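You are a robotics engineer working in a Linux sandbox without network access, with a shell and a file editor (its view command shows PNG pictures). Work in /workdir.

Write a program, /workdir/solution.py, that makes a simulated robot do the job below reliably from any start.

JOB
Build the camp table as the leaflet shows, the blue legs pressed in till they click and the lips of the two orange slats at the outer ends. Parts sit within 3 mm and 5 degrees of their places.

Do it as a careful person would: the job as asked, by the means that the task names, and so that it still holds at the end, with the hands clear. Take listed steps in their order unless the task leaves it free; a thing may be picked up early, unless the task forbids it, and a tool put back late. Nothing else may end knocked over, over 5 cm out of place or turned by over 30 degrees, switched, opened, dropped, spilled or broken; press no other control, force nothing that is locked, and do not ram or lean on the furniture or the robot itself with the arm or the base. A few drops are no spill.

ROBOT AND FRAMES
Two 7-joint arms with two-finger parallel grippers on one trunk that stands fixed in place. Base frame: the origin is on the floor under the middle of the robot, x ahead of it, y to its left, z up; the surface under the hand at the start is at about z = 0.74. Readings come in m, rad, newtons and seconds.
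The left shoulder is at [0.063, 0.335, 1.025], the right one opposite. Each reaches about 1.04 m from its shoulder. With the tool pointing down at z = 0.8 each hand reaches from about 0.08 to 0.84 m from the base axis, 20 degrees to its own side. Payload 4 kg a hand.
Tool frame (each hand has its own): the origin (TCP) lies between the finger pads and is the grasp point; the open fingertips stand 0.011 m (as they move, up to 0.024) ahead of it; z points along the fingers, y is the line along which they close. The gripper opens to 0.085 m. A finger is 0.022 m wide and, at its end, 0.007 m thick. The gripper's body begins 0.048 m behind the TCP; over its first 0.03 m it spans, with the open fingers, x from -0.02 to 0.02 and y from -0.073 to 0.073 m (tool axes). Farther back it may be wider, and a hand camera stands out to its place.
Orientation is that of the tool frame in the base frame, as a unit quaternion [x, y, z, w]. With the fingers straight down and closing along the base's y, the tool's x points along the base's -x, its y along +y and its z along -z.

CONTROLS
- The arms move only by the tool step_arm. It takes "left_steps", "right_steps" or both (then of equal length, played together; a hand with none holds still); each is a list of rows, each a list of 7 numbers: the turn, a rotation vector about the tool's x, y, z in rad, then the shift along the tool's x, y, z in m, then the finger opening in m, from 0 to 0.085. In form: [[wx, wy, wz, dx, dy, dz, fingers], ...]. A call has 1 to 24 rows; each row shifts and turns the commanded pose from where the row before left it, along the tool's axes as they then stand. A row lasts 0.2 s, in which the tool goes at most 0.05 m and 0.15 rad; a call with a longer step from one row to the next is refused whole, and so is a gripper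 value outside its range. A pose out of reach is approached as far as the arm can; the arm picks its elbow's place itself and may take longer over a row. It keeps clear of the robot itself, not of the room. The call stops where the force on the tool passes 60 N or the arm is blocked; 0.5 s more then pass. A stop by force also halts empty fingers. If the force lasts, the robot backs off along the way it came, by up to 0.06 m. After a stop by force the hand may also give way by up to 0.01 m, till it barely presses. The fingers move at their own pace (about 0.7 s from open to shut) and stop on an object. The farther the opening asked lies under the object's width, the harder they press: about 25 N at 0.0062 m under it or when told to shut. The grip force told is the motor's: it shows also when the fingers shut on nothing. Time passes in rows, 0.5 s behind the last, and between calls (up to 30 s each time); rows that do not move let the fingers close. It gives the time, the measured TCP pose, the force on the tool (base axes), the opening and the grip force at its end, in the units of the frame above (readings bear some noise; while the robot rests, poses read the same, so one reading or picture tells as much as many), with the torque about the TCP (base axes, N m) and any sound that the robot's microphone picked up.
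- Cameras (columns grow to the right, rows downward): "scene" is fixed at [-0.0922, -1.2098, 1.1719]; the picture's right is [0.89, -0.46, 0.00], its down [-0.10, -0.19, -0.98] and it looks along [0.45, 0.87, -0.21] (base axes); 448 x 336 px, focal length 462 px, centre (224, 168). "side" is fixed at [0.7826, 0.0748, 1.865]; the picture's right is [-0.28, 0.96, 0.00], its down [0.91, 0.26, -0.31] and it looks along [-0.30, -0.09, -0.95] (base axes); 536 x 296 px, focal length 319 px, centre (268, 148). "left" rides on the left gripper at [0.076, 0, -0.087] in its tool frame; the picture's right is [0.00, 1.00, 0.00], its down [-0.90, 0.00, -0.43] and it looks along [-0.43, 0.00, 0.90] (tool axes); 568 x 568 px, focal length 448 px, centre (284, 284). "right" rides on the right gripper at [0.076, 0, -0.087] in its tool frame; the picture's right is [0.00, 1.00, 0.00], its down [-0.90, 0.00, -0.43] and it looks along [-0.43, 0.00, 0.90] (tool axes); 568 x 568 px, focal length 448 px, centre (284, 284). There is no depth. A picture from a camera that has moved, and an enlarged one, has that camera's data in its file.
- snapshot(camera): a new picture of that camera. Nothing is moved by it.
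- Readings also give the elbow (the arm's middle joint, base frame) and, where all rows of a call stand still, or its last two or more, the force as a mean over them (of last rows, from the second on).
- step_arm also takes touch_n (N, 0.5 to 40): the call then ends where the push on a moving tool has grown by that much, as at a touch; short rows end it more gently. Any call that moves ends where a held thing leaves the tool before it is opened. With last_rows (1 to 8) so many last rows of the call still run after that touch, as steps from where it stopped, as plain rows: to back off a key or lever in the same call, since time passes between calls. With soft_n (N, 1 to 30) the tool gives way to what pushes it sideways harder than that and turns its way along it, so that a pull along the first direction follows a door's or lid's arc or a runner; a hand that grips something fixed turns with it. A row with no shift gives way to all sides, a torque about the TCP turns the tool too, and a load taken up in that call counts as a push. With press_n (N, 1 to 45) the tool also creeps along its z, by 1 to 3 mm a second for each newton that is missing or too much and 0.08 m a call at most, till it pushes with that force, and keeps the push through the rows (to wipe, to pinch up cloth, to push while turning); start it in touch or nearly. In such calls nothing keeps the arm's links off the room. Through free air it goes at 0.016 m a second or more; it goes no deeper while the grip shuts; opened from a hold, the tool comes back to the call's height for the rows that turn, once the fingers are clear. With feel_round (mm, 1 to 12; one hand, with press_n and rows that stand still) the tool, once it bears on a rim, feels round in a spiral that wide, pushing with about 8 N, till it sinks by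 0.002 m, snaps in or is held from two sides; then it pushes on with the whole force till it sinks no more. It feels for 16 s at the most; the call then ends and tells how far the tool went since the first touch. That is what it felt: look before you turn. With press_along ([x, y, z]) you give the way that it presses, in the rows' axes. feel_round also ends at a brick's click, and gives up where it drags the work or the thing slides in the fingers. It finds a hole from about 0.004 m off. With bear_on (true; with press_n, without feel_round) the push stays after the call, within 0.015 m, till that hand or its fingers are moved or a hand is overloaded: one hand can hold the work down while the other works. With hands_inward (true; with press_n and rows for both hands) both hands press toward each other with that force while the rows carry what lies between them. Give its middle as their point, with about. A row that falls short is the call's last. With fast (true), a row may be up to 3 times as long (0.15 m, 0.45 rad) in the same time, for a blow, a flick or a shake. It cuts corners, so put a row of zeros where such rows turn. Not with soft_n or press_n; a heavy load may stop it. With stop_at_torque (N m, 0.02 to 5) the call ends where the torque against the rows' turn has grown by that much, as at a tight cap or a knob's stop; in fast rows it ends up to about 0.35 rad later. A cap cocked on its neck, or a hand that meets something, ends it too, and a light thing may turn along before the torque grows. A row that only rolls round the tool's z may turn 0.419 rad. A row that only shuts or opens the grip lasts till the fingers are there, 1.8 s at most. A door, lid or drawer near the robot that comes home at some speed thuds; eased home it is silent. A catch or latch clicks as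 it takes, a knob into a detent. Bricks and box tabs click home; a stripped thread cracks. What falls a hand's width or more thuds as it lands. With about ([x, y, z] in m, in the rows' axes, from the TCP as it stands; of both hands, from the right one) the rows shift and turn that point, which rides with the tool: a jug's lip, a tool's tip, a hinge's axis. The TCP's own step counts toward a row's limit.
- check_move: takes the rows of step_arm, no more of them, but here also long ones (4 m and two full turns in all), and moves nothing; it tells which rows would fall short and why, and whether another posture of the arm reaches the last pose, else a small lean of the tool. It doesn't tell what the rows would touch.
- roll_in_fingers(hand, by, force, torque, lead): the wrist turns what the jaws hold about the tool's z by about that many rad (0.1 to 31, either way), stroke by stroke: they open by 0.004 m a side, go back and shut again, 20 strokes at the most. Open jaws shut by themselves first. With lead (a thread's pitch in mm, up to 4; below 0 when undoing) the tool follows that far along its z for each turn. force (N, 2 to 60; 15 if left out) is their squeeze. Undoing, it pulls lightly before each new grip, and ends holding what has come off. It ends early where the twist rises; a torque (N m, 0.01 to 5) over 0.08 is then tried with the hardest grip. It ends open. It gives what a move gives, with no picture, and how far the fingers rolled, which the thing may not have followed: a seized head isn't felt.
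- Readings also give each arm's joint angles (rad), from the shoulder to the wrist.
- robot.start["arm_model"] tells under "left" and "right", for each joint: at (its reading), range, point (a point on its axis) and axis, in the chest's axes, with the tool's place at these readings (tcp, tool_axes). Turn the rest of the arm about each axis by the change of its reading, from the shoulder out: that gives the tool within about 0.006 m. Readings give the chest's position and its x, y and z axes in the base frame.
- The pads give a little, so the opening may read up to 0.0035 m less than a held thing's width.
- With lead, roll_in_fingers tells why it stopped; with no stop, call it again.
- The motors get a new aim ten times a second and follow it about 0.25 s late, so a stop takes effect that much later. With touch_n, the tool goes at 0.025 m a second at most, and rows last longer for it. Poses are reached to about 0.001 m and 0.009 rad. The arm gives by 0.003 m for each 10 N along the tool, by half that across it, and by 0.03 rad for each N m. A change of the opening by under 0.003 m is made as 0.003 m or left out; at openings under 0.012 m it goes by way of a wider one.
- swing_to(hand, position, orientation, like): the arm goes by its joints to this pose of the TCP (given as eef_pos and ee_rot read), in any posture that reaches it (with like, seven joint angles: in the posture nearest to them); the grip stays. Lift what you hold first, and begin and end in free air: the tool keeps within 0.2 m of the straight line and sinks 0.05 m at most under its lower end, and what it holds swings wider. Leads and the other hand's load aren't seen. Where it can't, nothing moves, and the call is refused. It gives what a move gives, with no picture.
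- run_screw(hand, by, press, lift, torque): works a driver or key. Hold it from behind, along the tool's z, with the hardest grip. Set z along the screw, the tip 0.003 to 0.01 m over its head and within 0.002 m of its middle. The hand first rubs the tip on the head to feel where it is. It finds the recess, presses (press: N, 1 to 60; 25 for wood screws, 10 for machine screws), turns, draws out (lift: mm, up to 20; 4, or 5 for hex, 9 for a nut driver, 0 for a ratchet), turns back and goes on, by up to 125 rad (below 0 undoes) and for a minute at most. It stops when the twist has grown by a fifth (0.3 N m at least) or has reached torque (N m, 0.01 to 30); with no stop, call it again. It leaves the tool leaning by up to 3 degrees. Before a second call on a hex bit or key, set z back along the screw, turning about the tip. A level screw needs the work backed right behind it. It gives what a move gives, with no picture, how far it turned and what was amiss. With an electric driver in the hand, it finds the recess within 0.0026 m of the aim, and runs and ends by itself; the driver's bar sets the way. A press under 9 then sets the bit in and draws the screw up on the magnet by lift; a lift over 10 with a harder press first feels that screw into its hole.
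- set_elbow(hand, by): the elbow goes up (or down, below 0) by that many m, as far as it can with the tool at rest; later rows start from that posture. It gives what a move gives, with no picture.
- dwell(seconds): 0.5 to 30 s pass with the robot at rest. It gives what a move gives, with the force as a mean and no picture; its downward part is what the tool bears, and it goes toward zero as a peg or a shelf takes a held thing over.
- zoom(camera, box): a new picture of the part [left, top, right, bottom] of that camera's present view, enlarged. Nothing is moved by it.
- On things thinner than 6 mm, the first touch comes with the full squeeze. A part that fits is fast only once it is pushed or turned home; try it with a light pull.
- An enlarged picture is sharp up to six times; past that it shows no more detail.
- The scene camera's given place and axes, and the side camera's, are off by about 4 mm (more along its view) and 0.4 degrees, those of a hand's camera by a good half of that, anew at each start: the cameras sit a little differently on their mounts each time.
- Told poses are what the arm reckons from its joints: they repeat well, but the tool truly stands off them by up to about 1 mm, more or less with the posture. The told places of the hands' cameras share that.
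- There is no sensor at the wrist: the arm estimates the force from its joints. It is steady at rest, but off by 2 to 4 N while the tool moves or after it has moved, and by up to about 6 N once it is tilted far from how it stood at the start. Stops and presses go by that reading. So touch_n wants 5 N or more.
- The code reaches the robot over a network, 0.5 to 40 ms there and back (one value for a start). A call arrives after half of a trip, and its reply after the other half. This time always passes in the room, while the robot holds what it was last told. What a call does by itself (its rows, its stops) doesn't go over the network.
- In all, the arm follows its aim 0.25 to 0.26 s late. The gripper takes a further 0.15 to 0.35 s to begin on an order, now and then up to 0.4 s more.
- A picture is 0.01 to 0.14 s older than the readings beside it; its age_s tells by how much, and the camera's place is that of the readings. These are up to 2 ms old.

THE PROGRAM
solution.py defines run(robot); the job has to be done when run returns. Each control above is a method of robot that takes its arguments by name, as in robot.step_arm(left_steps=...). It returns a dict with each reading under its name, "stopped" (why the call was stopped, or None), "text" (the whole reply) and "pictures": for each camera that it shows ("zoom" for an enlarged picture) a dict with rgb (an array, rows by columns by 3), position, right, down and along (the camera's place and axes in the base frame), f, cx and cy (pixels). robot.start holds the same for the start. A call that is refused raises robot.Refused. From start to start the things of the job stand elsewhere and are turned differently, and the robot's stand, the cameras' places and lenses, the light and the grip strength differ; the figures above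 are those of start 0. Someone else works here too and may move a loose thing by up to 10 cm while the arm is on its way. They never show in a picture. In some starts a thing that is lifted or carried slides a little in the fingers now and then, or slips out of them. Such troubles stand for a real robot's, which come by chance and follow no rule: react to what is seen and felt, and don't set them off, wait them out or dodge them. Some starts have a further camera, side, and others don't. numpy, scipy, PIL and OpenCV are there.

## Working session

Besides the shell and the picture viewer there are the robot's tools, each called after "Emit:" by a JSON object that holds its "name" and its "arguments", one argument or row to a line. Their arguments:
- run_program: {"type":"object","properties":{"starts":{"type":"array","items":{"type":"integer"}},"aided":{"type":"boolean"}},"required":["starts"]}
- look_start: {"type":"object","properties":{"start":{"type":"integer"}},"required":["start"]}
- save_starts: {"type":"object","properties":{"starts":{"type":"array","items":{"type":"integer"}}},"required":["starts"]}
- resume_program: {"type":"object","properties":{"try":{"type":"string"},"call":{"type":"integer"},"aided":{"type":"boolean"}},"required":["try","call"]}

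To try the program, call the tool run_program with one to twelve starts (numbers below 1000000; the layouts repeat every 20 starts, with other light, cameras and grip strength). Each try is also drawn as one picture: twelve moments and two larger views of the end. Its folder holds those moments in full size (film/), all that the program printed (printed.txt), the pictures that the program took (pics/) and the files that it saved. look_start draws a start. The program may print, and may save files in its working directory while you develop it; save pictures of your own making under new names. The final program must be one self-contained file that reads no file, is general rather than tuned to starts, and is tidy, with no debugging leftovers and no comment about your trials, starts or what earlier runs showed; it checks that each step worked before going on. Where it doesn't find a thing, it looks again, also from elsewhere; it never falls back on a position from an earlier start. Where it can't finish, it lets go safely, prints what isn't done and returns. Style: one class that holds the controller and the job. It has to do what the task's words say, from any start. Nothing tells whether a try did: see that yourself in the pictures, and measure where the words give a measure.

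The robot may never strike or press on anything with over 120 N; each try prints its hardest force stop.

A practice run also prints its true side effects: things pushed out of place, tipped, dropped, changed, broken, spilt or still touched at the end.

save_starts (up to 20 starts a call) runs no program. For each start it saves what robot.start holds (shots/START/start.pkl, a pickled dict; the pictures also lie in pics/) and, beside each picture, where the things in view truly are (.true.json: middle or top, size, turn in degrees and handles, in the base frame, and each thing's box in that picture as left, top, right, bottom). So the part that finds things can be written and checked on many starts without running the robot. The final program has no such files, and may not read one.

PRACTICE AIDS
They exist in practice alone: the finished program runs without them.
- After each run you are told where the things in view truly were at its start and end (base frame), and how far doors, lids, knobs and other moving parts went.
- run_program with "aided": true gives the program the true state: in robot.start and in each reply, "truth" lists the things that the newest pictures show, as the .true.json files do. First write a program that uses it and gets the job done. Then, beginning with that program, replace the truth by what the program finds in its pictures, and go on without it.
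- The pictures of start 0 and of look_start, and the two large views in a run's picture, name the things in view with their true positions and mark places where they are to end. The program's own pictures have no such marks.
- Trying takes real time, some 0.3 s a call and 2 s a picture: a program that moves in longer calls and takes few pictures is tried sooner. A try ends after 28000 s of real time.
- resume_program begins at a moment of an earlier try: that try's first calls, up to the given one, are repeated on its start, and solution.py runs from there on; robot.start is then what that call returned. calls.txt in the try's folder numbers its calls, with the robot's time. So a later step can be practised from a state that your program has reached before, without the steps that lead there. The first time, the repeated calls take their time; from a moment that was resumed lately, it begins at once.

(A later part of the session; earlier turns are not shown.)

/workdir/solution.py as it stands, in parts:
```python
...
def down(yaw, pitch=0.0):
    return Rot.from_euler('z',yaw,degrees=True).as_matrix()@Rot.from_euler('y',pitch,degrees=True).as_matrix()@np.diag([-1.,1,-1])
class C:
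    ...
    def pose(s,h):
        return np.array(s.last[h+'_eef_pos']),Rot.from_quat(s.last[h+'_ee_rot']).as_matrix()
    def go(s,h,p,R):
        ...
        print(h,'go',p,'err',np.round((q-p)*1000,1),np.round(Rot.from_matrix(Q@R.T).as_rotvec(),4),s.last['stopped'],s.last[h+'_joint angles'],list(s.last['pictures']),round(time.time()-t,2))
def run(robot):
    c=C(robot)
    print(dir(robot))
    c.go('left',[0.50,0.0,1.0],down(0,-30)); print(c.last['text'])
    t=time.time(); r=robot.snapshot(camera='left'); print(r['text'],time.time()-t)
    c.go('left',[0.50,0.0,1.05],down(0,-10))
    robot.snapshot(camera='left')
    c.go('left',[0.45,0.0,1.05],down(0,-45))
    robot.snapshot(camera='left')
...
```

Emit:
{"name": "run_program", "arguments": {
  "starts": [0]
}}

```text
start 0: the program ran to its end; ended at 21 s after 25 calls; force stops 0; side effects: none; picture: runs/002_start0/film.png
truly, at the start (base frame, m): table spine middle [0.408, 0.043, 0.767], turned -36.0 degrees; black table skid middle [0.699, 0.263, 0.76], turned -78.0 degrees; pegged table rail middle [0.561, -0.023, 0.77], turned -94.0 degrees; black table skid middle [0.641, -0.294, 0.764], turned 48.0 degrees; pegged table rail middle [0.618, -0.018, 0.77], turned -88.0 degrees; bamboo slat middle [0.418, 0.395, 0.769], turned -90.0 degrees; bamboo slat middle [0.418, 0.327, 0.769], turned -90.0 degrees; bamboo slat middle [0.418, 0.259, 0.769], turned -90.0 degrees; bamboo slat middle [0.418, -0.191, 0.769], turned -90.0 degrees; bamboo slat middle [0.418, -0.259, 0.769], turned -90.0 degrees; orange edge slat middle [0.418, 0.191, 0.773], turned -90.0 degrees; orange edge slat middle [0.418, -0.327, 0.773], turned -90.0 degrees; blue table leg middle [0.333, -0.4, 0.813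], turned -90.0 degrees; blue table leg middle [0.388, -0.4, 0.813], turned -90.0 degrees; blue table leg middle [0.443, -0.4, 0.813], turned -90.0 degrees; blue table leg middle [0.498, -0.4, 0.813], turned -90.0 degrees
truly, at the end (base frame, m): table spine middle [0.408, 0.043, 0.767], turned -36.0 degrees; black table skid middle [0.699, 0.263, 0.76], turned -78.0 degrees; pegged table rail middle [0.561, -0.023, 0.77], turned -94.0 degrees; black table skid middle [0.641, -0.294, 0.764], turned 48.0 degrees; pegged table rail middle [0.618, -0.018, 0.77], turned -88.0 degrees; bamboo slat middle [0.418, 0.395, 0.769], turned -90.0 degrees; bamboo slat middle [0.418, 0.327, 0.769], turned -90.0 degrees; bamboo slat middle [0.418, 0.259, 0.769], turned -90.0 degrees; bamboo slat middle [0.418, -0.191, 0.769], turned -90.0 degrees; bamboo slat middle [0.418, -0.259, 0.769], turned -90.0 degrees; orange edge slat middle [0.418, 0.191, 0.773], turned -90.0 degrees; orange edge slat middle [0.418, -0.327, 0.773], turned -90.0 degrees; blue table leg middle [0.333, -0.4, 0.813], turned -90.0 degrees; blue table leg middle [0.388, -0.4, 0.813], turned -90.0 degrees; blue table leg middle [0.443, -0.4, 0.813], turned -90.0 degrees; blue table leg middle [0.498, -0.4, 0.813], turned -90.0 degrees
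1.3]
right_torque: [-0.16, -0.08, 0.08]
right_opening: 0.0851
right_finger_force: 0.1
right_joint angles: [0.447, 0.401, 0.867, 1.6, -0.316, 1.286, -2.669]
right_elbow: [0.215, -0.2639, 1.4099]
left joints allow a turn about the tool's z of: [1.222, -6.283]
chest position: [-0.0, 0.0002, 1.0248]
chest axes: [[1.0, 0.0, 0.0], [0.0, 1.0, 0.0], [0.0, 0.0, 1.0]]
taken 0.44585347175598145
left go [0.5  0.   1.05] err [1.2 0.3 0.3] [ 0.0002  0.0043 -0.002 ] None [0.592, 0.499, -0.19, 1.206, 0.213, 1.323, 2.351] [] 0.34
left go [0.45 0.   1.05] err [-0.8 -0.6  0.6] [-0.0045 -0.0005  0.0003] None [1.164, 0.246, 0.089, 1.871, 0.942, 0.848, 1.47] [] 0.41
2.84 times; it has an f, cx and cy of its own 0.3437328338623047 {'position': array([ 3.3420e-01, -2.0000e-04,  1.0591e+00]), 'right': array([-0.0012,  1.    , -0.0031]), 'down': array([0.332 , 0.0032, 0.9433]), 'along': array([ 9.433e-01,  1.000e-04, -3.321e-01]), 'f': 1272.6, 'cx': 568.0, 'cy': 568.0, 'age_s': 0.046, 'rgb': (568, 568, 3)}
left go [0.45  0.043 0.92 ] err [0.  0.4 0.2] [0.004 0.004 0.   ] None [0.503, 0.545, -0.201, 1.56, 0.119, 1.054, 2.407] [] 0.45
left go [0.408 0.043 0.86 ] err [-0.1  0.7 -0.2] [ 0.0036 -0.0027  0.0045] None [0.723, 0.55, 0.049, 1.77, -0.031, 0.824, 1.534] [] 0.48
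left go [0.408 0.043 0.95 ] err [0.5 0.1 0.6] [-0.004 -0.002 -0.002] None [0.545, 0.435, -0.201, 1.634, 0.093, 1.079, 2.372] [] 0.48
left go [0.699 0.263 0.95 ] err [-0.4  0.3 -0.5] [ 0.     0.002 -0.004] None [0.056, 0.906, -0.136, 0.754, 0.106, 1.487, 2.997] [] 0.62
left go [0.699 0.263 0.85 ] err [ 0.3 -0.4  0. ] [0.004 0.    0.008] None [0.061, 0.972, -0.108, 0.939, 0.098, 1.236, 2.979] [] 0.31
left go [0.699 0.3   0.9  ] err [  0.8 -17.1 -24.3] [-0.0028 -0.0007  0.5087] None [-0.295, 1.375, -1.686, 0.892, 1.487, 1.778, 3.063] [] 0.63
right go [ 0.44 -0.4   0.95] err [-0.6 -0.1  0.2] [ 0.    -0.004  0.002] None [0.464, 0.361, 0.866, 1.871, -0.318, 1.052, -2.609] [] 0.3
right go [ 0.44 -0.47  0.93] err [ 0.4 -0.7 -0.9] [-0.     -0.0027 -0.0007] None [-0.482, 0.571, 0.279, 1.635, -0.539, 1.374, -0.602] [] 0.71
{'stopped': None, 'text': 'right hand would fall short: row 2 (row 2: joint 6, 7 at its end (1 is at the shoulder); short by 0.001 m and 2.95 rad; another posture of the arm reaches the last pose)', 'right hand would fall short': 'row 2 (row 2: joint 6, 7 at its end (1 is at the shoulder); short by 0.001 m and 2.95 rad; another posture of the arm reaches the last pose)', 'pictures': {}}
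No module named 'truth'
```

```bash
cd /workdir; ls runs/002_start0 runs/002_start0/pics; head -40 runs/002_start0/printed.txt; cat runs/002_start0/calls.txt | cut -c1-150
```

```text
runs/002_start0:
calls.txt
film
film.png
pics
printed.txt
solution.py

runs/002_start0/pics:
000_left.json
000_left.png
000_right.json
000_right.png
000_scene.json
000_scene.png
000_side.json
000_side.png
002_left.json
002_left.png
004_left.json
004_left.png
006_left.json
006_left.png
007_zoom.json
007_zoom.png
008_zoom.json
008_zoom.png
009_zoom.json
009_zoom.png
010_zoom.json
010_zoom.png
013_left.json
013_left.png
015_left.json
015_left.png
020_left.json
020_left.png
023_left.json
023_left.png
025_right.json
025_right.png
027_right.json
027_right.png
['Refused', '__class__', '__delattr__', '__dict__', '__dir__', '__doc__', '__eq__', '__firstlineno__', '__format__', '__ge__', '__getattr__', '__getattribute__', '__getstate__', '__gt__', '__hash__', '__init__', '__init_subclass__', '__le__', '__lt__', '__module__', '__ne__', '__new__', '__reduce__', '__reduce_ex__', '__repr__', '__setattr__', '__sizeof__', '__static_attributes__', '__str__', '__subclasshook__', '__weakref__', '_answer', '_n', 'start']
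left go [0.5 0.  1. ] err [ 0.  -0.1 -0.5] [-0.0014 -0.0047 -0.0025] None [0.819, 0.386, -0.052, 1.674, 0.585, 0.808, 1.929] [] 0.43
clock: 1.7
left_eef_pos: [0.5, -0.0001, 0.9995]
left_ee_rot: [0.001, 0.965, -0.001, 0.261]
left_contact_force: [-1.4, 0.4, -2.8]
left_torque: [-0.04, -0.35, 0.28]
left_opening: 0.0851
left_finger_force: 0.1
left_joint angles: [0.819, 0.386, -0.052, 1.674, 0.585, 0.808, 1.929]
left_elbow: [0.1719, 0.2181, 1.4151]
right_eef_pos: [0.4875, -0.3947, 1.0114]
right_ee_rot: [-0.001, 1.0, 0.0, 0.001]
right_contact_force: [0.2, 1.0, -1.3]
right_torque: [-0.16, -0.08, 0.08]
right_opening: 0.0851
right_finger_force: 0.1
right_joint angles: [0.447, 0.401, 0.867, 1.6, -0.316, 1.286, -2.669]
right_elbow: [0.215, -0.2639, 1.4099]
left joints allow a turn about the tool's z of: [1.222, -6.283]
chest position: [-0.0, 0.0002, 1.0248]
chest axes: [[1.0, 0.0, 0.0], [0.0, 1.0, 0.0], [0.0, 0.0, 1.0]]
taken 0.44585347175598145
left go [0.5  0.   1.05] err [1.2 0.3 0.3] [ 0.0002  0.0043 -0.002 ] None [0.592, 0.499, -0.19, 1.206, 0.213, 1.323, 2.351] [] 0.34
left go [0.45 0.   1.05] err [-0.8 -0.6  0.6] [-0.0045 -0.0005  0.0003] None [1.164, 0.246, 0.089, 1.871, 0.942, 0.848, 1.47] [] 0.41
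2.84 times; it has an f, cx and cy of its own 0.3437328338623047 {'position': array([ 3.3420e-01, -2.0000e-04,  1.0591e+00]), 'right': array([-0.0012,  1.    , -0.0031]), 'down': array([0.332 , 0.0032, 0.9433]), 'along': array([ 9.433e-01,  1.000e-04, -3.321e-01]), 'f': 1272.6, 'cx': 568.0, 'cy': 568.0, 'age_s': 0.046, 'rgb': (568, 568, 3)}
left go [0.45  0.043 0.92 ] err [0.  0.4 0.2] [0.004 0.004 0.   ] None [0.503, 0.545, -0.201, 1.56, 0.119, 1.054, 2.407] [] 0.45
left go [0.408 0.043 0.86 ] err [-0.1  0.7 -0.2] [ 0.0036 -0.0027  0.0045] None [0.723, 0.55, 0.049, 1.77, -0.031, 0.824, 1.534] [] 0.48
left go [0.408 0.043 0.95 ] err [0.5 0.1 0.6] [-0.004 -0.002 -0.002] None [0.545, 0.435, -0.201, 1.634, 0.093, 1.079, 2.372] [] 0.48
left go [0.699 0.263 0.95 ] err [-0.4  0.3 -0.5] [ 0.     0.002 -0.004] None [0.056, 0.906, -0.136, 0.754, 0.106, 1.487, 2.997] [] 0.62
left go [0.699 0.263 0.85 ] err [ 0.3 -0.4  0. ] [0.004 0.    0.008] None [0.061, 0.972, -0.108, 0.939, 0.098, 1.236, 2.979] [] 0.31
left go [0.699 0.3   0.9  ] err [  0.8 -17.1 -24.3] [-0.0028 -0.0007  0.5087] None [-0.295, 1.375, -1.686, 0.892, 1.487, 1.778, 3.063] [] 0.63
right go [ 0.44 -0.4   0.95] err [-0.6 -0.1  0.2] [ 0.    -0.004  0.002] None [0.464, 0.361, 0.866, 1.871, -0.318, 1.052, -2.609] [] 0.3
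right go [ 0.44 -0.47  0.93] err [ 0.4 -0.7 -0.9] [-0.     -0.0027 -0.0007] None [-0.482, 0.571, 0.279, 1.635, -0.539, 1.374, -0.602] [] 0.71
{'stopped': None, 'text': 'right hand would fall short: row 2 (row 2: joint 6, 7 at its end (1 is at the shoulder); short by 0.001 m and 2.95 rad; another posture of the arm reaches the last pose)', 'right hand would fall short': 'row 2 (row 2: joint 6, 7 at its end (1 is at the shoulder); short by 0.001 m and 2.95 rad; another posture of the arm reaches the last pose)', 'pictures': {}}
No module named 'truth'
1 1.7 s step_arm
2 1.7 s snapshot
3 3.1 s step_arm
4 3.1 s snapshot
5 4.8 s step_arm
6 4.8 s snapshot
7 4.8 s zoom
8 4.9 s zoom
9 5.0 s zoom
10 5.0 s zoom
11 6.8 s step_arm
12 6.8 s snapshot
13 8.8 s step_arm
14 8.8 s snapshot
15 10.8 s step_arm
16 13.1 s step_arm
17 14.2 s step_arm
18 14.3 s snapshot
19 16.6 s step_arm
20 16.7 s snapshot
21 17.8 s step_arm
22 17.8 s snapshot
23 20.8 s step_arm
24 20.8 s snapshot
25 20.9 s check_move
```

```bash
cd /workdir; cat > mont.py <<'E'
import sys
from PIL import Image, ImageDraw
def mont(files,out='/workdir/tmp/m.png',cols=2,size=568,rot=0):
    rows=(len(files)+cols-1)//cols
    W=Image.new('RGB',(cols*size,rows*size))
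    for k,f in enumerate(files):
        i=Image.open(f).convert('RGB').rotate(rot)
        s=size/max(i.size); i=i.resize((int(i.size[0]*s),int(i.size[1]*s)),Image.LANCZOS)
        ImageDraw.Draw(i).text((3,3),'/'.join(f.split('/')[-3:]),fill=(255,255,0))
        W.paste(i,((k%cols)*size,(k//cols)*size))
    W.save(out)
if __name__=='__main__':
    a=sys.argv[1:]
    mont(a[4:],a[0],int(a[1]),int(a[2]),int(a[3]))
E
P=runs/002_start0/pics; python3 mont.py tmp/a.png 2 600 180 $P/010_zoom.png $P/009_zoom.png $P/008_zoom.png $P/007_zoom.png; python3 mont.py tmp/b.png 3 568 0 $P/006_left.png $P/013_left.png $P/015_left.png $P/020_left.png $P/025_right.png $P/027_right.png
```

```text
(no output)
```

View /workdir/tmp/a.png

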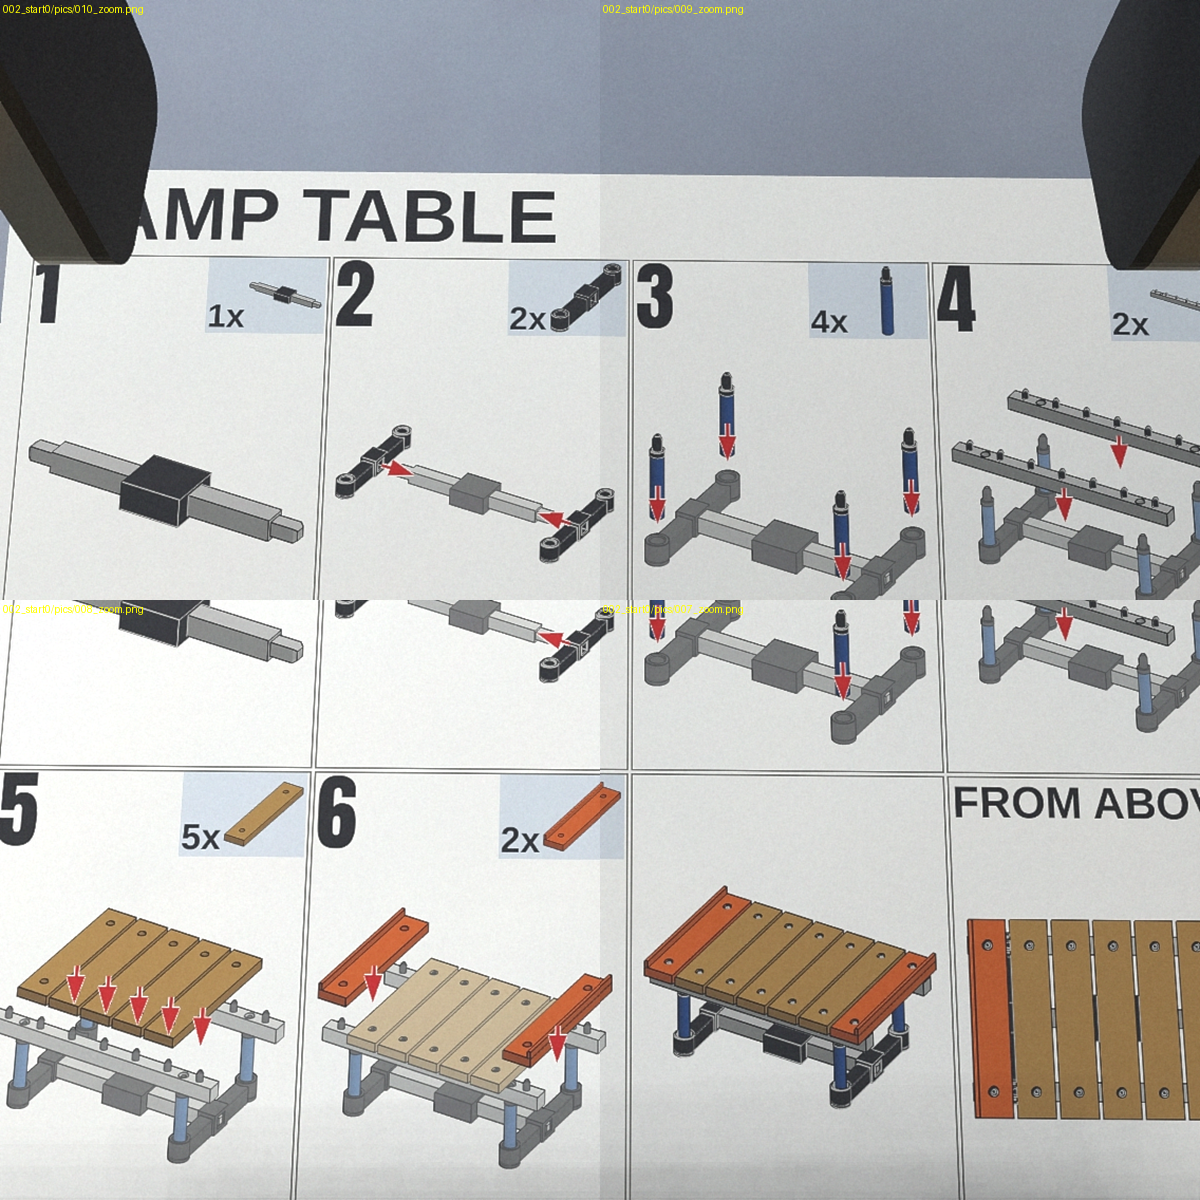

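View /workdir/tmp/b.png

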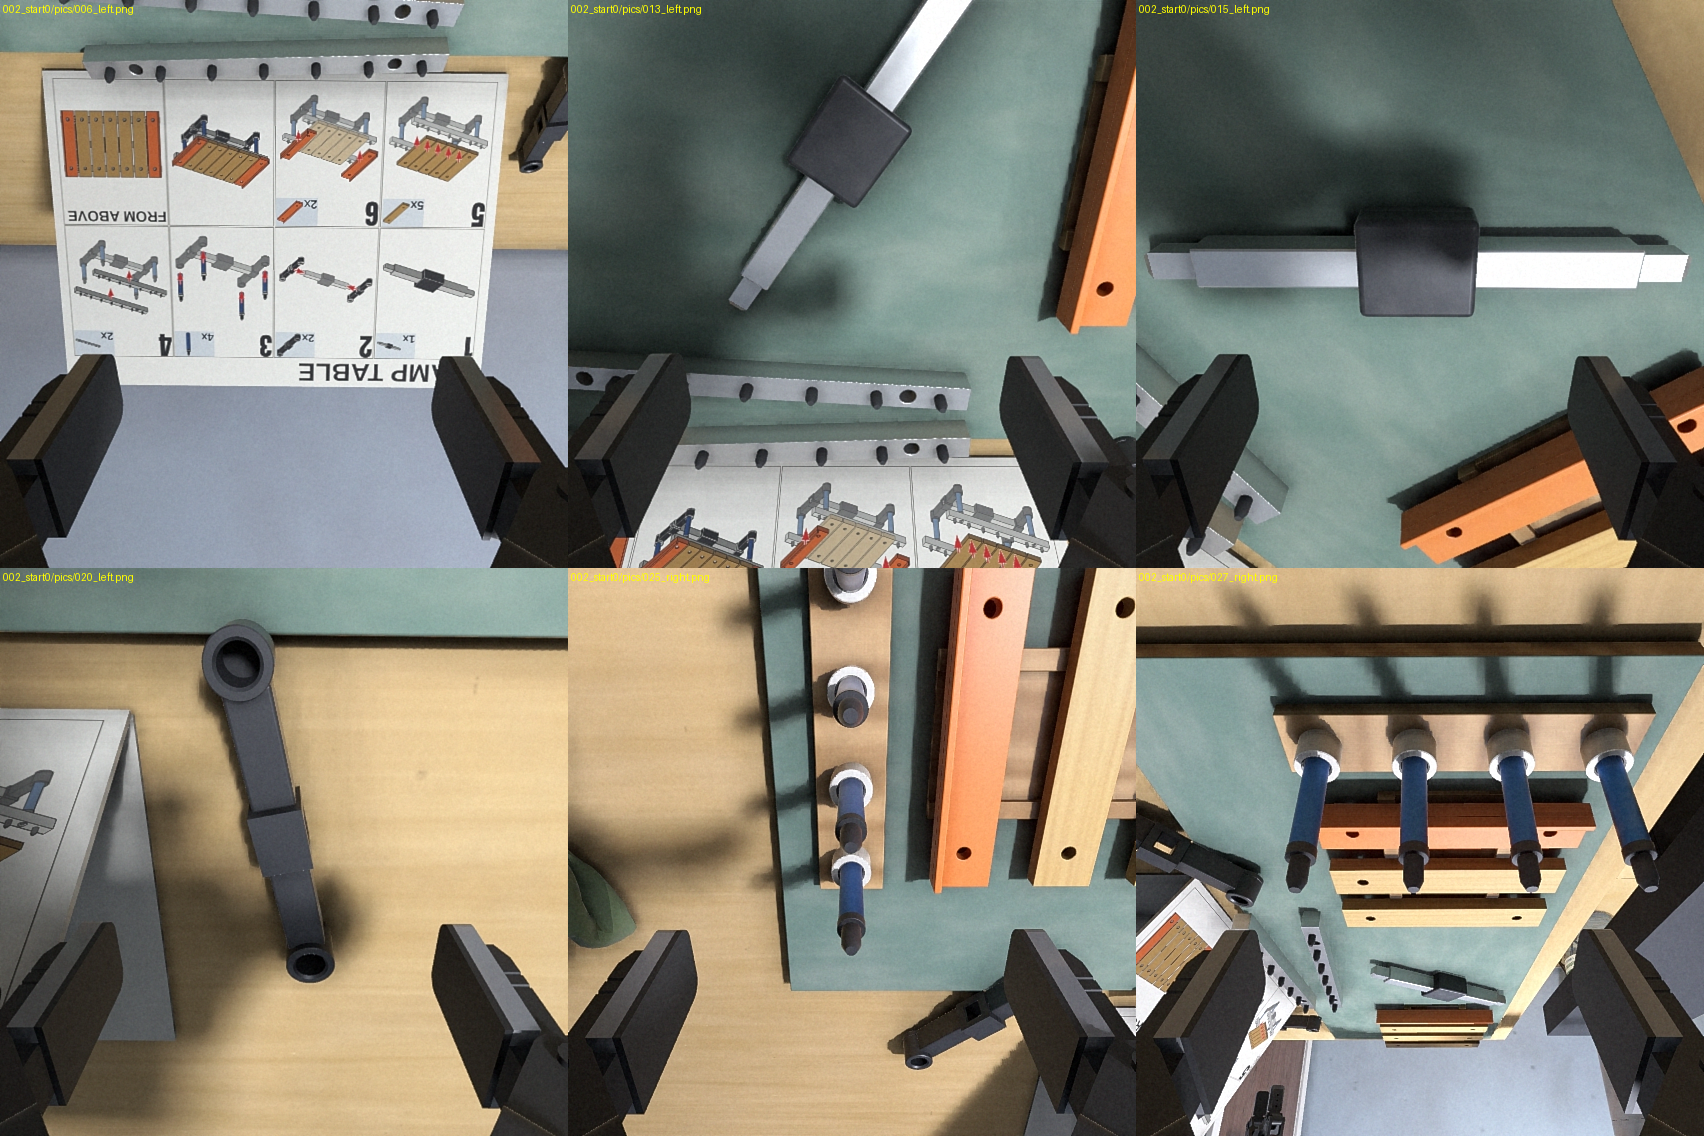

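```bash
cd /workdir; python3 - <<'E'
s=open('solution.py').read()
s=s[:s.index('def run(')]+'''
def look(c,h,target,yaw,pitch,dist,half):
    R=down(yaw,pitch)
    al=R@np.array([-0.432,0,0.902])
    cam=np.array(target)-al*dist+R@np.array([-0.902,0,-0.432])*0.0
    p=cam-R@np.array([0.076,0,-0.087])
    c.go(h,p,R)
    px=half/dist*448
    c.r.zoom(camera=h,box=[int(284-px),int(284-px),int(284+px),int(284+px)])
def up(c,h):
    p,R=c.pose(h); c.go(h,[p[0],p[1],1.0],R)
def run(robot):
    c=C(robot)
    a=np.radians(-36); u=np.array([np.cos(a),np.sin(a),0]); sp=np.array([0.408,0.043,0.767])
    look(c,'left',sp,54,25.6,0.25,0.125)
    look(c,'left',sp+u*0.105,54,25.6,0.2,0.022)
    look(c,'left',sp+u*0.105,54,-30,0.2,0.022)
    look(c,'left',sp,54,-30,0.2,0.035)
    up(c,'left')
    look(c,'left',[0.561,-0.023,0.775],0,25.6,0.3,0.155)
    look(c,'left',[0.568,0.08,0.775],0,25.6,0.2,0.045)
    look(c,'left',[0.568,0.08,0.775],0,-30,0.2,0.045)
    up(c,'left')
    look(c,'left',[0.418,0.191,0.775],90,25.6,0.25,0.1)
    look(c,'left',[0.488,0.191,0.775],90,25.6,0.2,0.03)
    look(c,'left',[0.348,0.225,0.775],0,-30,0.2,0.06)
    up(c,'left')
    look(c,'left',[0.699,0.263,0.77],90,25.6,0.25,0.09)
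    look(c,'left',[0.684,0.195,0.775],90,25.6,0.2,0.022)
    look(c,'left',[0.699,0.263,0.76],102,-30,0.2,0.022)
    up(c,'left')
    look(c,'right',[0.443,-0.4,0.82],90,-40,0.25,0.055)
    look(c,'right',[0.443,-0.4,0.85],90,-40,0.2,0.022)
    up(c,'right')
    look(c,'right',[0.641,-0.294,0.764],48,-30,0.2,0.09)
    look(c,'right',[0.641,-0.294,0.764],48,-30,0.2,0.022)
'''
open('solution.py','w').write(s)
E
```

```text
(no output)
```

Emit:
{"name": "run_program", "arguments": {
  "starts": [0]
}}

```text
start 0: the program ran to its end; ended at 46 s after 39 calls; force stops 0; side effects: none; picture: runs/003_start0/film.png
truly, at the start (base frame, m): table spine middle [0.408, 0.043, 0.767], turned -36.0 degrees; black table skid middle [0.699, 0.263, 0.76], turned -78.0 degrees; pegged table rail middle [0.561, -0.023, 0.77], turned -94.0 degrees; black table skid middle [0.641, -0.294, 0.764], turned 48.0 degrees; pegged table rail middle [0.618, -0.018, 0.77], turned -88.0 degrees; bamboo slat middle [0.418, 0.395, 0.769], turned -90.0 degrees; bamboo slat middle [0.418, 0.327, 0.769], turned -90.0 degrees; bamboo slat middle [0.418, 0.259, 0.769], turned -90.0 degrees; bamboo slat middle [0.418, -0.191, 0.769], turned -90.0 degrees; bamboo slat middle [0.418, -0.259, 0.769], turned -90.0 degrees; orange edge slat middle [0.418, 0.191, 0.773], turned -90.0 degrees; orange edge slat middle [0.418, -0.327, 0.773], turned -90.0 degrees; blue table leg middle [0.333, -0.4, 0.813], turned -90.0 degrees; blue table leg middle [0.388, -0.4, 0.813], turned -90.0 degrees; blue table leg middle [0.443, -0.4, 0.813], turned -90.0 degrees; blue table leg middle [0.498, -0.4, 0.813], turned -90.0 degrees
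truly, at the end (base frame, m): table spine middle [0.408, 0.043, 0.767], turned -36.0 degrees; black table skid middle [0.699, 0.263, 0.76], turned -78.0 degrees; pegged table rail middle [0.561, -0.023, 0.77], turned -94.0 degrees; black table skid middle [0.641, -0.294, 0.764], turned 48.0 degrees; pegged table rail middle [0.618, -0.018, 0.77], turned -88.0 degrees; bamboo slat middle [0.418, 0.395, 0.769], turned -90.0 degrees; bamboo slat middle [0.418, 0.327, 0.769], turned -90.0 degrees; bamboo slat middle [0.418, 0.259, 0.769], turned -90.0 degrees; bamboo slat middle [0.418, -0.191, 0.769], turned -90.0 degrees; bamboo slat middle [0.418, -0.259, 0.769], turned -90.0 degrees; orange edge slat middle [0.418, 0.191, 0.773], turned -90.0 degrees; orange edge slat middle [0.418, -0.327, 0.773], turned -90.0 degrees; blue table leg middle [0.333, -0.4, 0.813], turned -90.0 degrees; blue table leg middle [0.388, -0.4, 0.813], turned -90.0 degrees; blue table leg middle [0.443, -0.4, 0.813], turned -90.0 degrees; blue table leg middle [0.498, -0.4, 0.813], turned -90.0 degrees
 0.1303] None [0.52, 1.166, -0.213, 0.185, 0.031, 2.065, 2.379] [] 0.76
left go [0.59897775 0.08       0.86372485] err [-1.4 -0.4  0.6] [-0.003   0.0009  0.0048] None [0.321, 1.283, -0.241, 0.309, 0.044, 1.969, 2.707] [] 0.38
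left go [0.51229334 0.08       0.85068677] err [ 0.4  0.5 -0.2] [-0.0053 -0.0022 -0.0035] None [0.93, 0.56, 0.33, 2.039, 0.778, 0.209, 1.723] [] 0.75
left go [0.5127 0.0805 1.    ] err [ 0.3 -0.9  0. ] [ 0.0039 -0.      0.001 ] None [0.695, 0.284, 0.0, 1.822, 0.527, 0.682, 2.096] [] 0.42
left go [0.418      0.22198524 0.91373055] err [ 0.6 -0.3  0.8] [ 0.0049 -0.0049  0.004 ] None [-0.002, 0.339, 0.087, 2.042, -0.618, 0.899, 2.079] [] 0.87
left go [0.488      0.22197775 0.86372485] err [-0.5  0.2 -1.7] [-0.001   0.008  -0.0033] None [0.007, 0.567, 0.101, 1.868, -0.672, 0.88, 2.133] [] 0.28
left go [0.29229334 0.225      0.85068677] err [46.  -1.7  3.4] [-0.1727  0.1778  0.3333] None [-0.461, 0.737, -1.497, 2.534, 1.456, 1.004, 0.681] [] 1.56
left go [0.3383 0.2233 1.    ] err [0.  0.6 0.1] [-0.0019 -0.0004 -0.0003] None [-0.885, 0.658, -2.1, 2.22, 0.93, 1.297, 1.206] [] 0.38
left go [0.699      0.29398524 0.90873055] err [ 0.1 -0.8  0.7] [ 0.0035  0.0001 -0.0058] None [-0.499, 1.26, -1.391, 0.846, 0.803, 1.503, 1.243] [] 0.8
left go [0.684      0.22597775 0.86372485] err [0.3 0.1 0.3] [ 0.0035 -0.0008  0.0031] None [-0.468, 1.295, -1.372, 1.037, 0.843, 1.326, 1.086] [] 0.44
left go [0.71058207 0.20851066 0.83568677] err [2.2 1.4 4.8] [-0.0487 -0.011  -0.0012] None [0.354, 1.447, -0.808, 0.037, 1.22, 1.916, 1.075] [] 0.97
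left go [0.7128 0.2099 1.    ] err [  -5.2   -1.2 -135.9] [ 0.0188 -0.0015 -0.0039] None [0.351, 1.405, -0.794, 0.084, 1.216, 1.941, 1.058] [] 0.45
right go [ 0.443      -0.51353951  0.90552795] err [-0.3  0.2  0.1] [ 0.0004 -0.0051  0.0057] None [-0.712, 0.757, 0.133, 1.459, -0.541, 1.511, -0.534] [] 0.96
right go [ 0.443      -0.46800322  0.91486356] err [ 0.3 -0.2 -0.1] [-0.001   0.0074 -0.0079] None [-0.648, 0.686, 0.124, 1.571, -0.564, 1.449, -0.585] [] 0.37
right go [ 0.4433 -0.4682  1.    ] err [-0.1 -0.6  0.5] [-0.0027  0.      0.    ] None [-0.642, 0.574, 0.131, 1.461, -0.548, 1.639, -0.696] [] 0.34
right go [ 0.60372497 -0.33539812  0.83968677] err [0.1 1.2 0. ] [ 0.0012  0.0018 -0.0016] None [-0.176, 0.67, 0.138, 1.808, -0.993, 0.674, -1.229] [] 0.72
right go [ 0.60372497 -0.33539812  0.83968677] err [ 0.7 -0.6  0.4] [-0.0008  0.0003  0.0005] None [-0.178, 0.67, 0.138, 1.805, -0.991, 0.677, -1.227] [] 0.24
```

```bash
cd /workdir; P=runs/003_start0/pics; ls $P/*zoom.png | wc -l; python3 mont.py tmp/a.png 3 568 0 $(ls $P/*zoom.png | head -9); python3 mont.py tmp/b.png 3 568 0 $(ls $P/*zoom.png | tail -8)
```

```text
17
```

View /workdir/tmp/a.png

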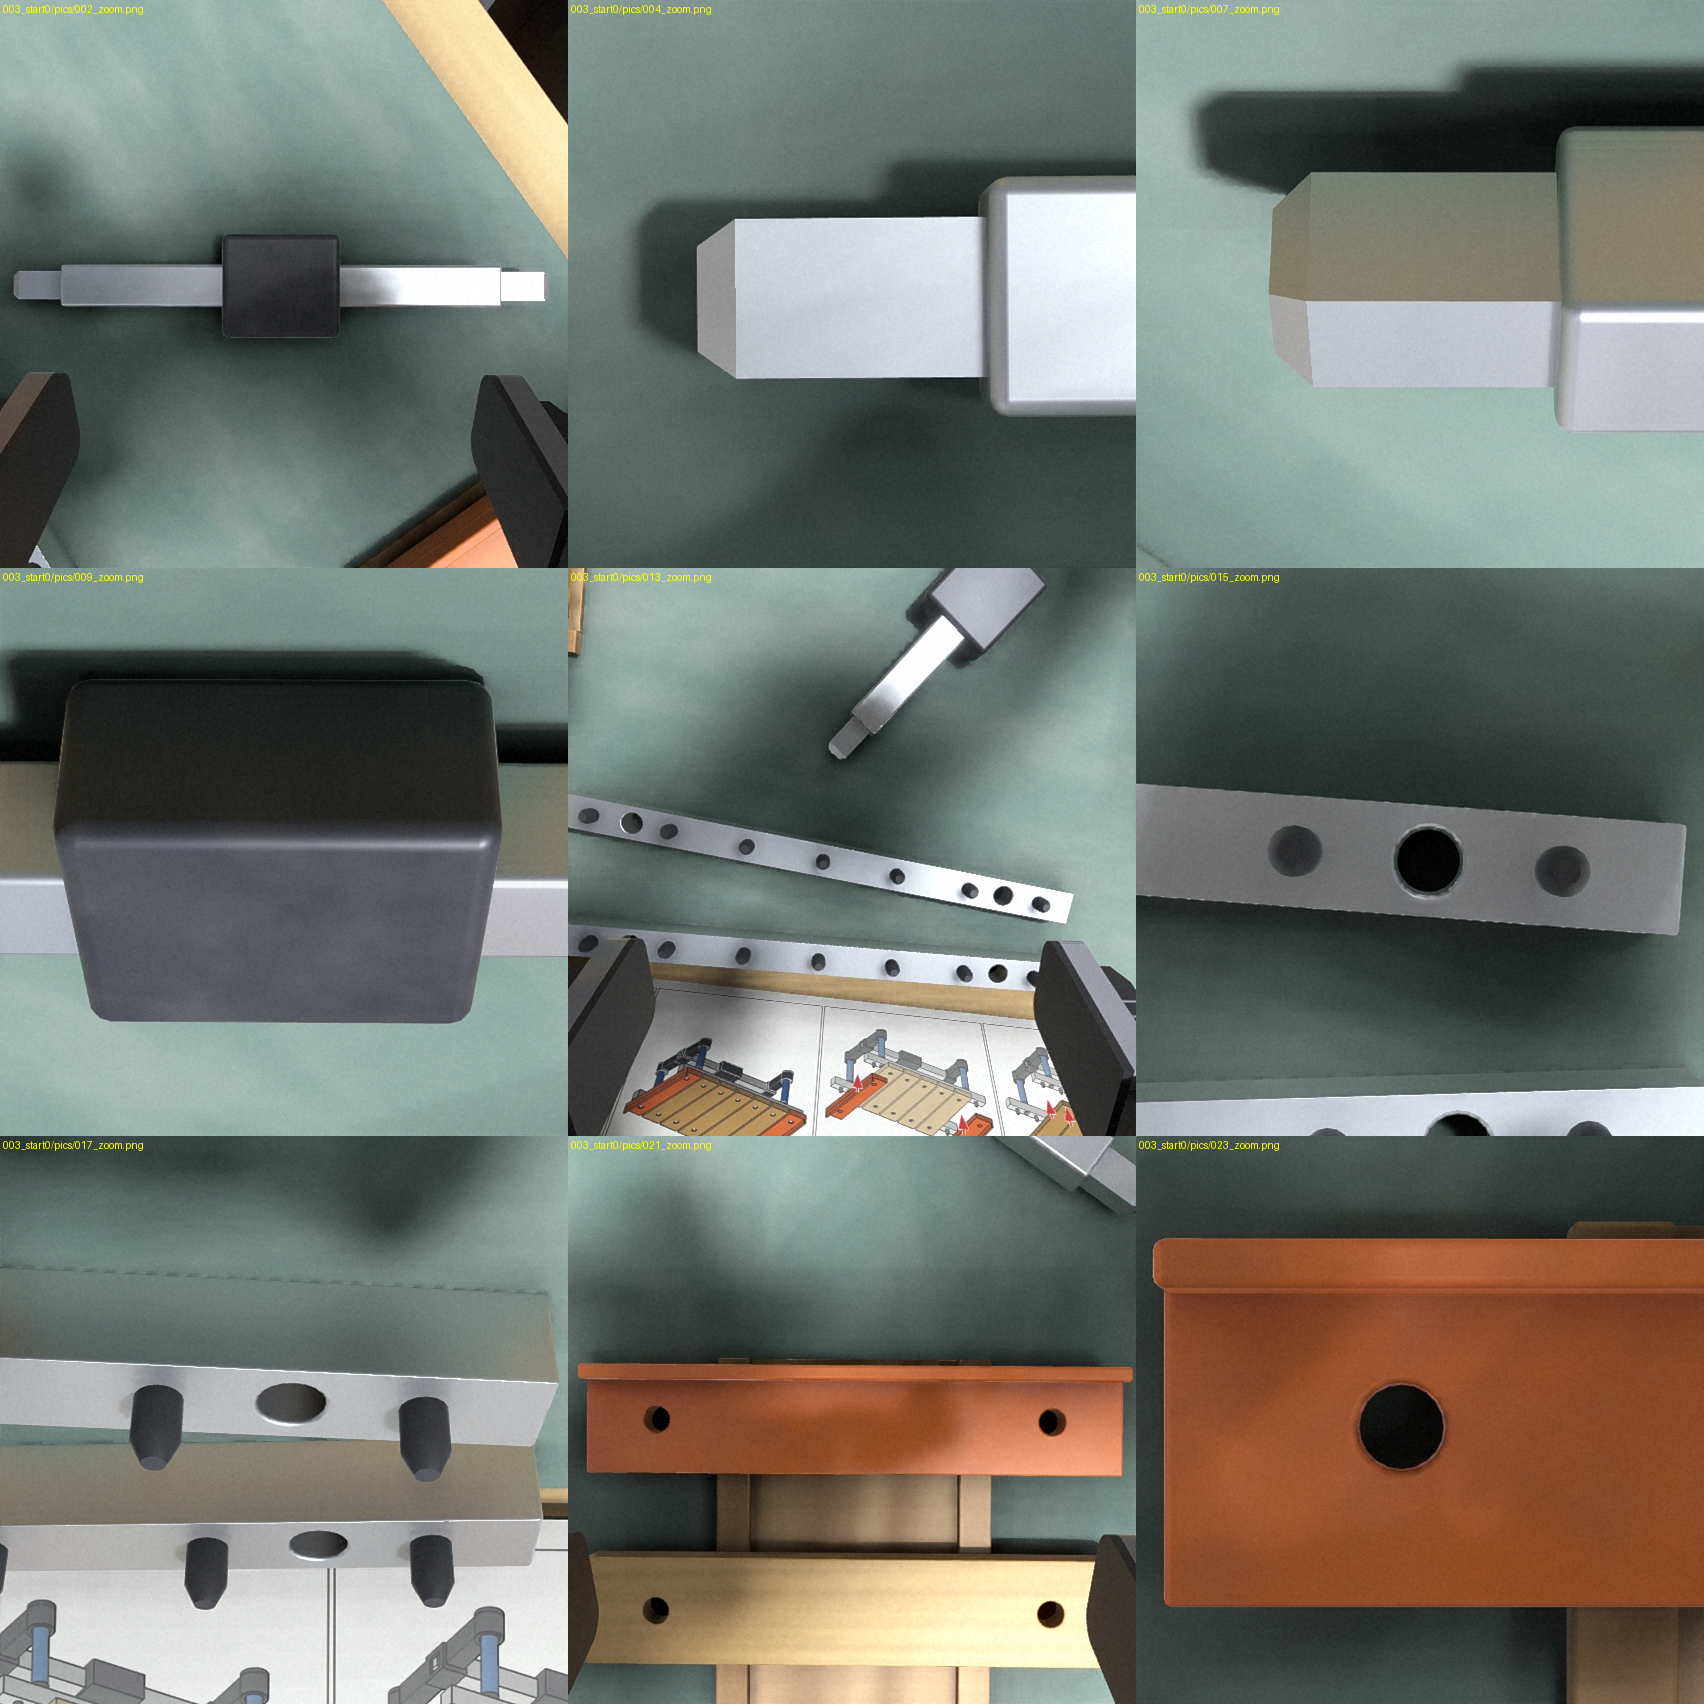

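View /workdir/tmp/b.png

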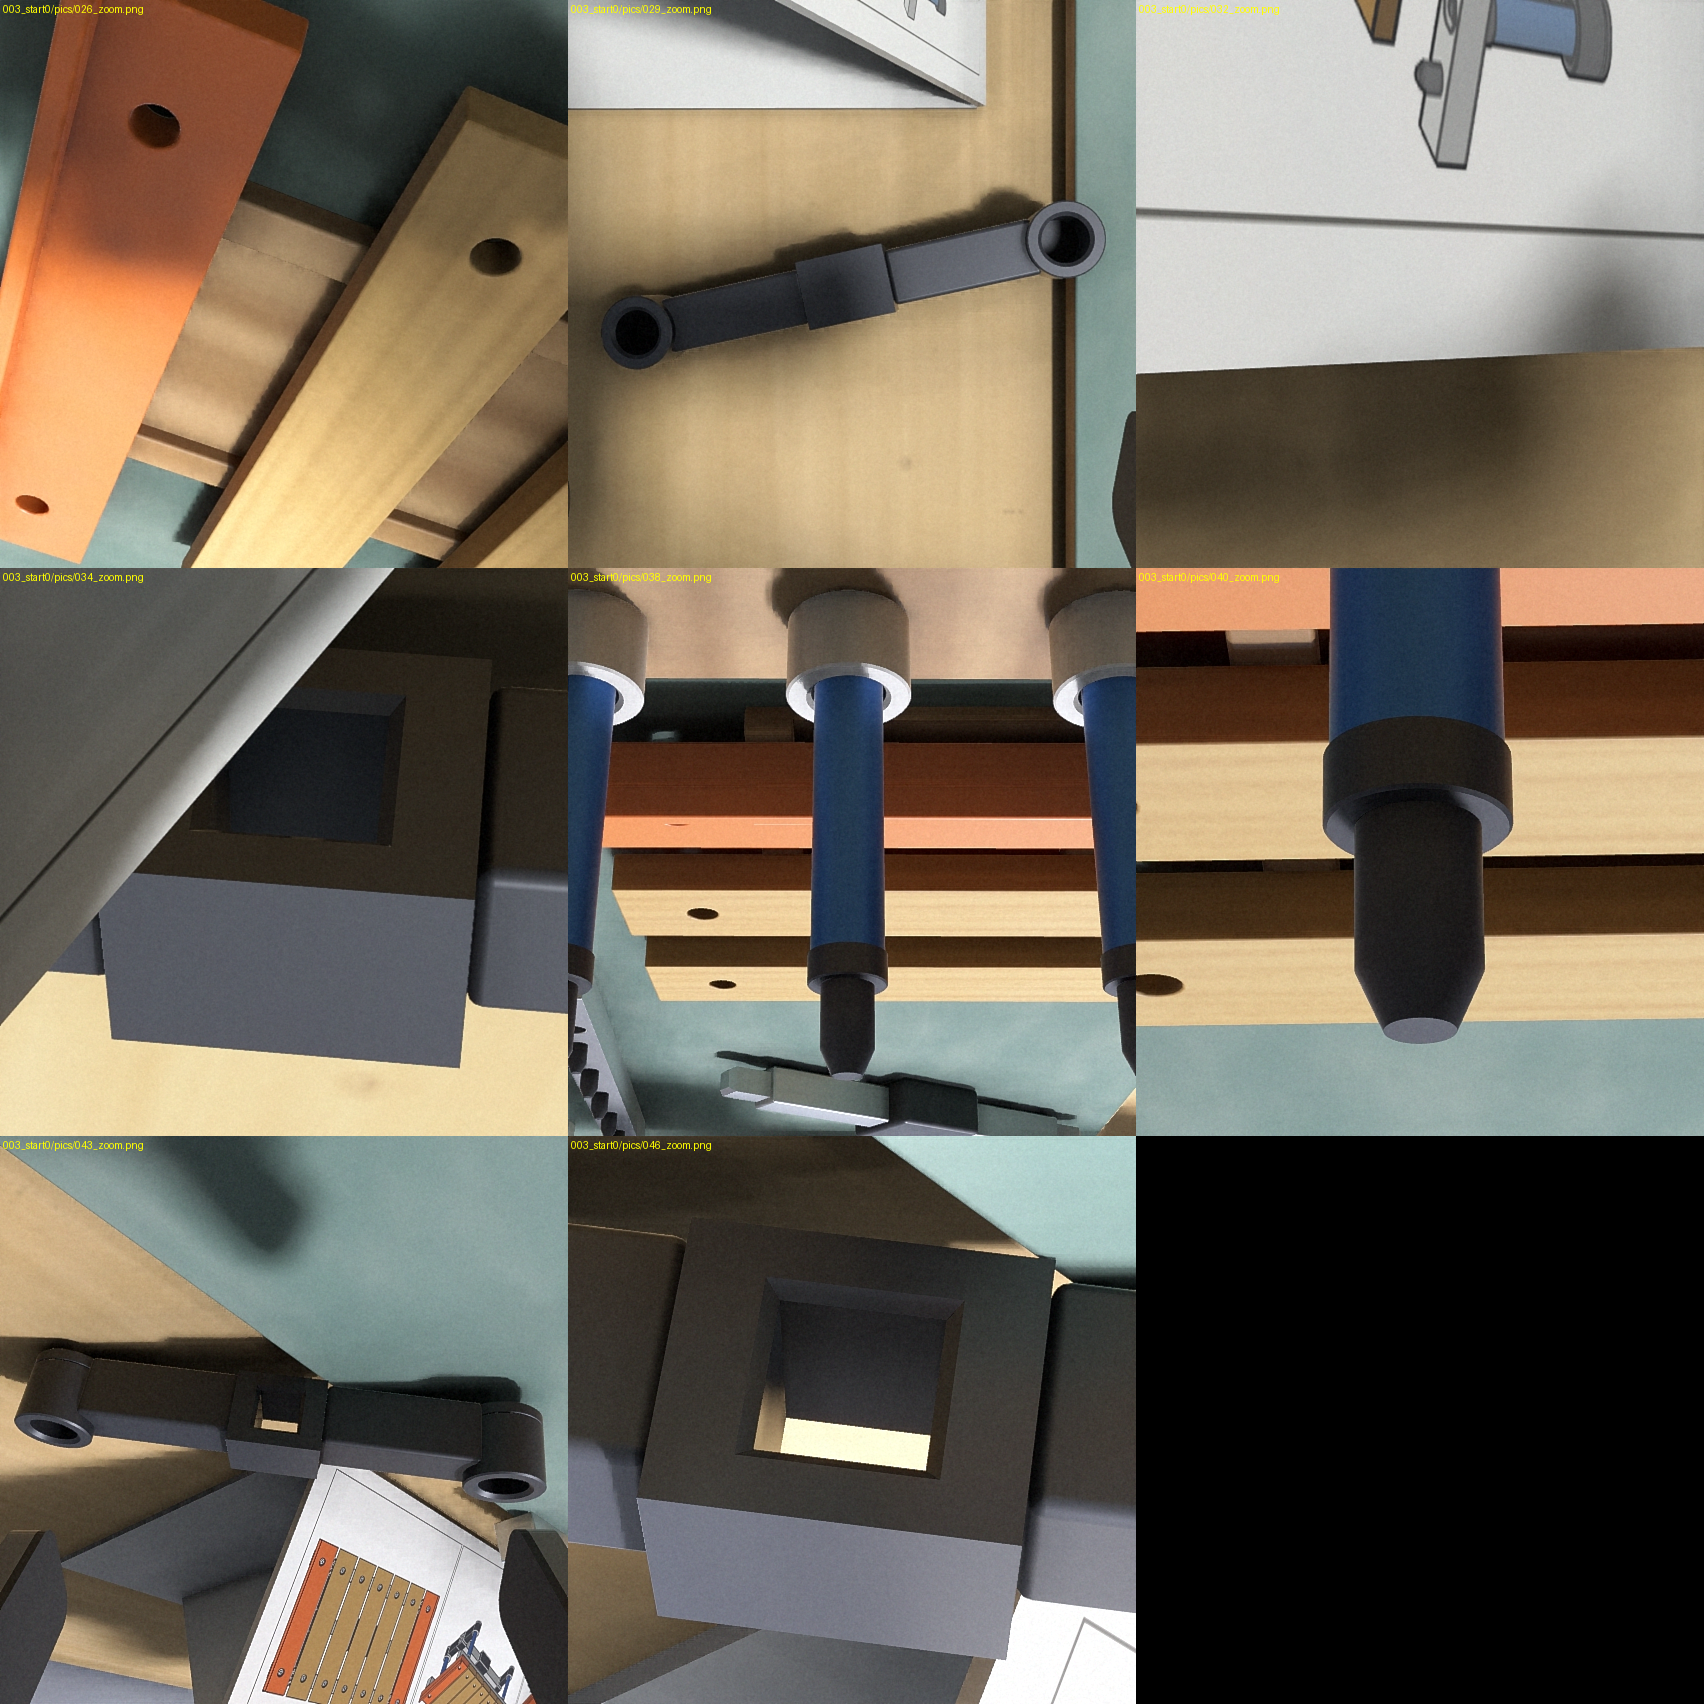

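```bash
cd /workdir; python3 - <<'E'
s=open('solution.py').read()
s=s[:s.index('def run(')]+'''
def run(robot):
    c=C(robot)
    c.go('left',[0.45,0.25,1.05],down(180))
    def rel(row,n=1,**k):
        p0,R0=c.pose('left')
        c.last=robot.step_arm(left_steps=[row]*n,**k)
        p,R=c.pose('left')
        print(row,n,'d',np.round(R0.T@(p-p0)*1000,1),np.round(Rot.from_matrix(R0.T@R).as_rotvec(),3),c.last['left_contact_force'],c.last['clock'],c.last['left_opening'])
    for i in range(3): rel([0,0,0,0,0,0,.085])
    for i in range(5): rel([0,0,0,0.0003,0,0,.085])
    for i in range(5): rel([0,0,0,0,0.0003,0,.085])
    for i in range(4): rel([0,0,0,0,0,0.0005,.085])
    for i in range(4): rel([0,0,0.003,0,0,0,.085])
    for i in range(4): rel([0,0,0,0,0,0.01,.085])
    for i in range(4): rel([0,0,0,0,0,-0.01,.085])
    for i in range(2): rel([0,0,0,0,0,0.002,.085],10)
    for i in range(2): rel([0,0,0,0,0,-0.002,.085],10,touch_n=6)
    c.go('left',[0.45,0.15,1.05],down(180))
    c.go('right',[0.45,-0.17,1.10],down(90,-64.4))
    robot.snapshot(camera='right')
    c.go('left',[0.45,0.15,1.05],down(90))
    for o in (0.085,0.055,0.038,0.018,0.0):
        c.op['left']=o
        rel([0,0,0,0,0,0,o],3)
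        robot.snapshot(camera='right'); robot.snapshot(camera='left')
    c.go('left',[0.45,0.15,1.05],down(270))
    robot.snapshot(camera='right')
'''
open('solution.py','w').write(s)
E
```

```text
(no output)
```

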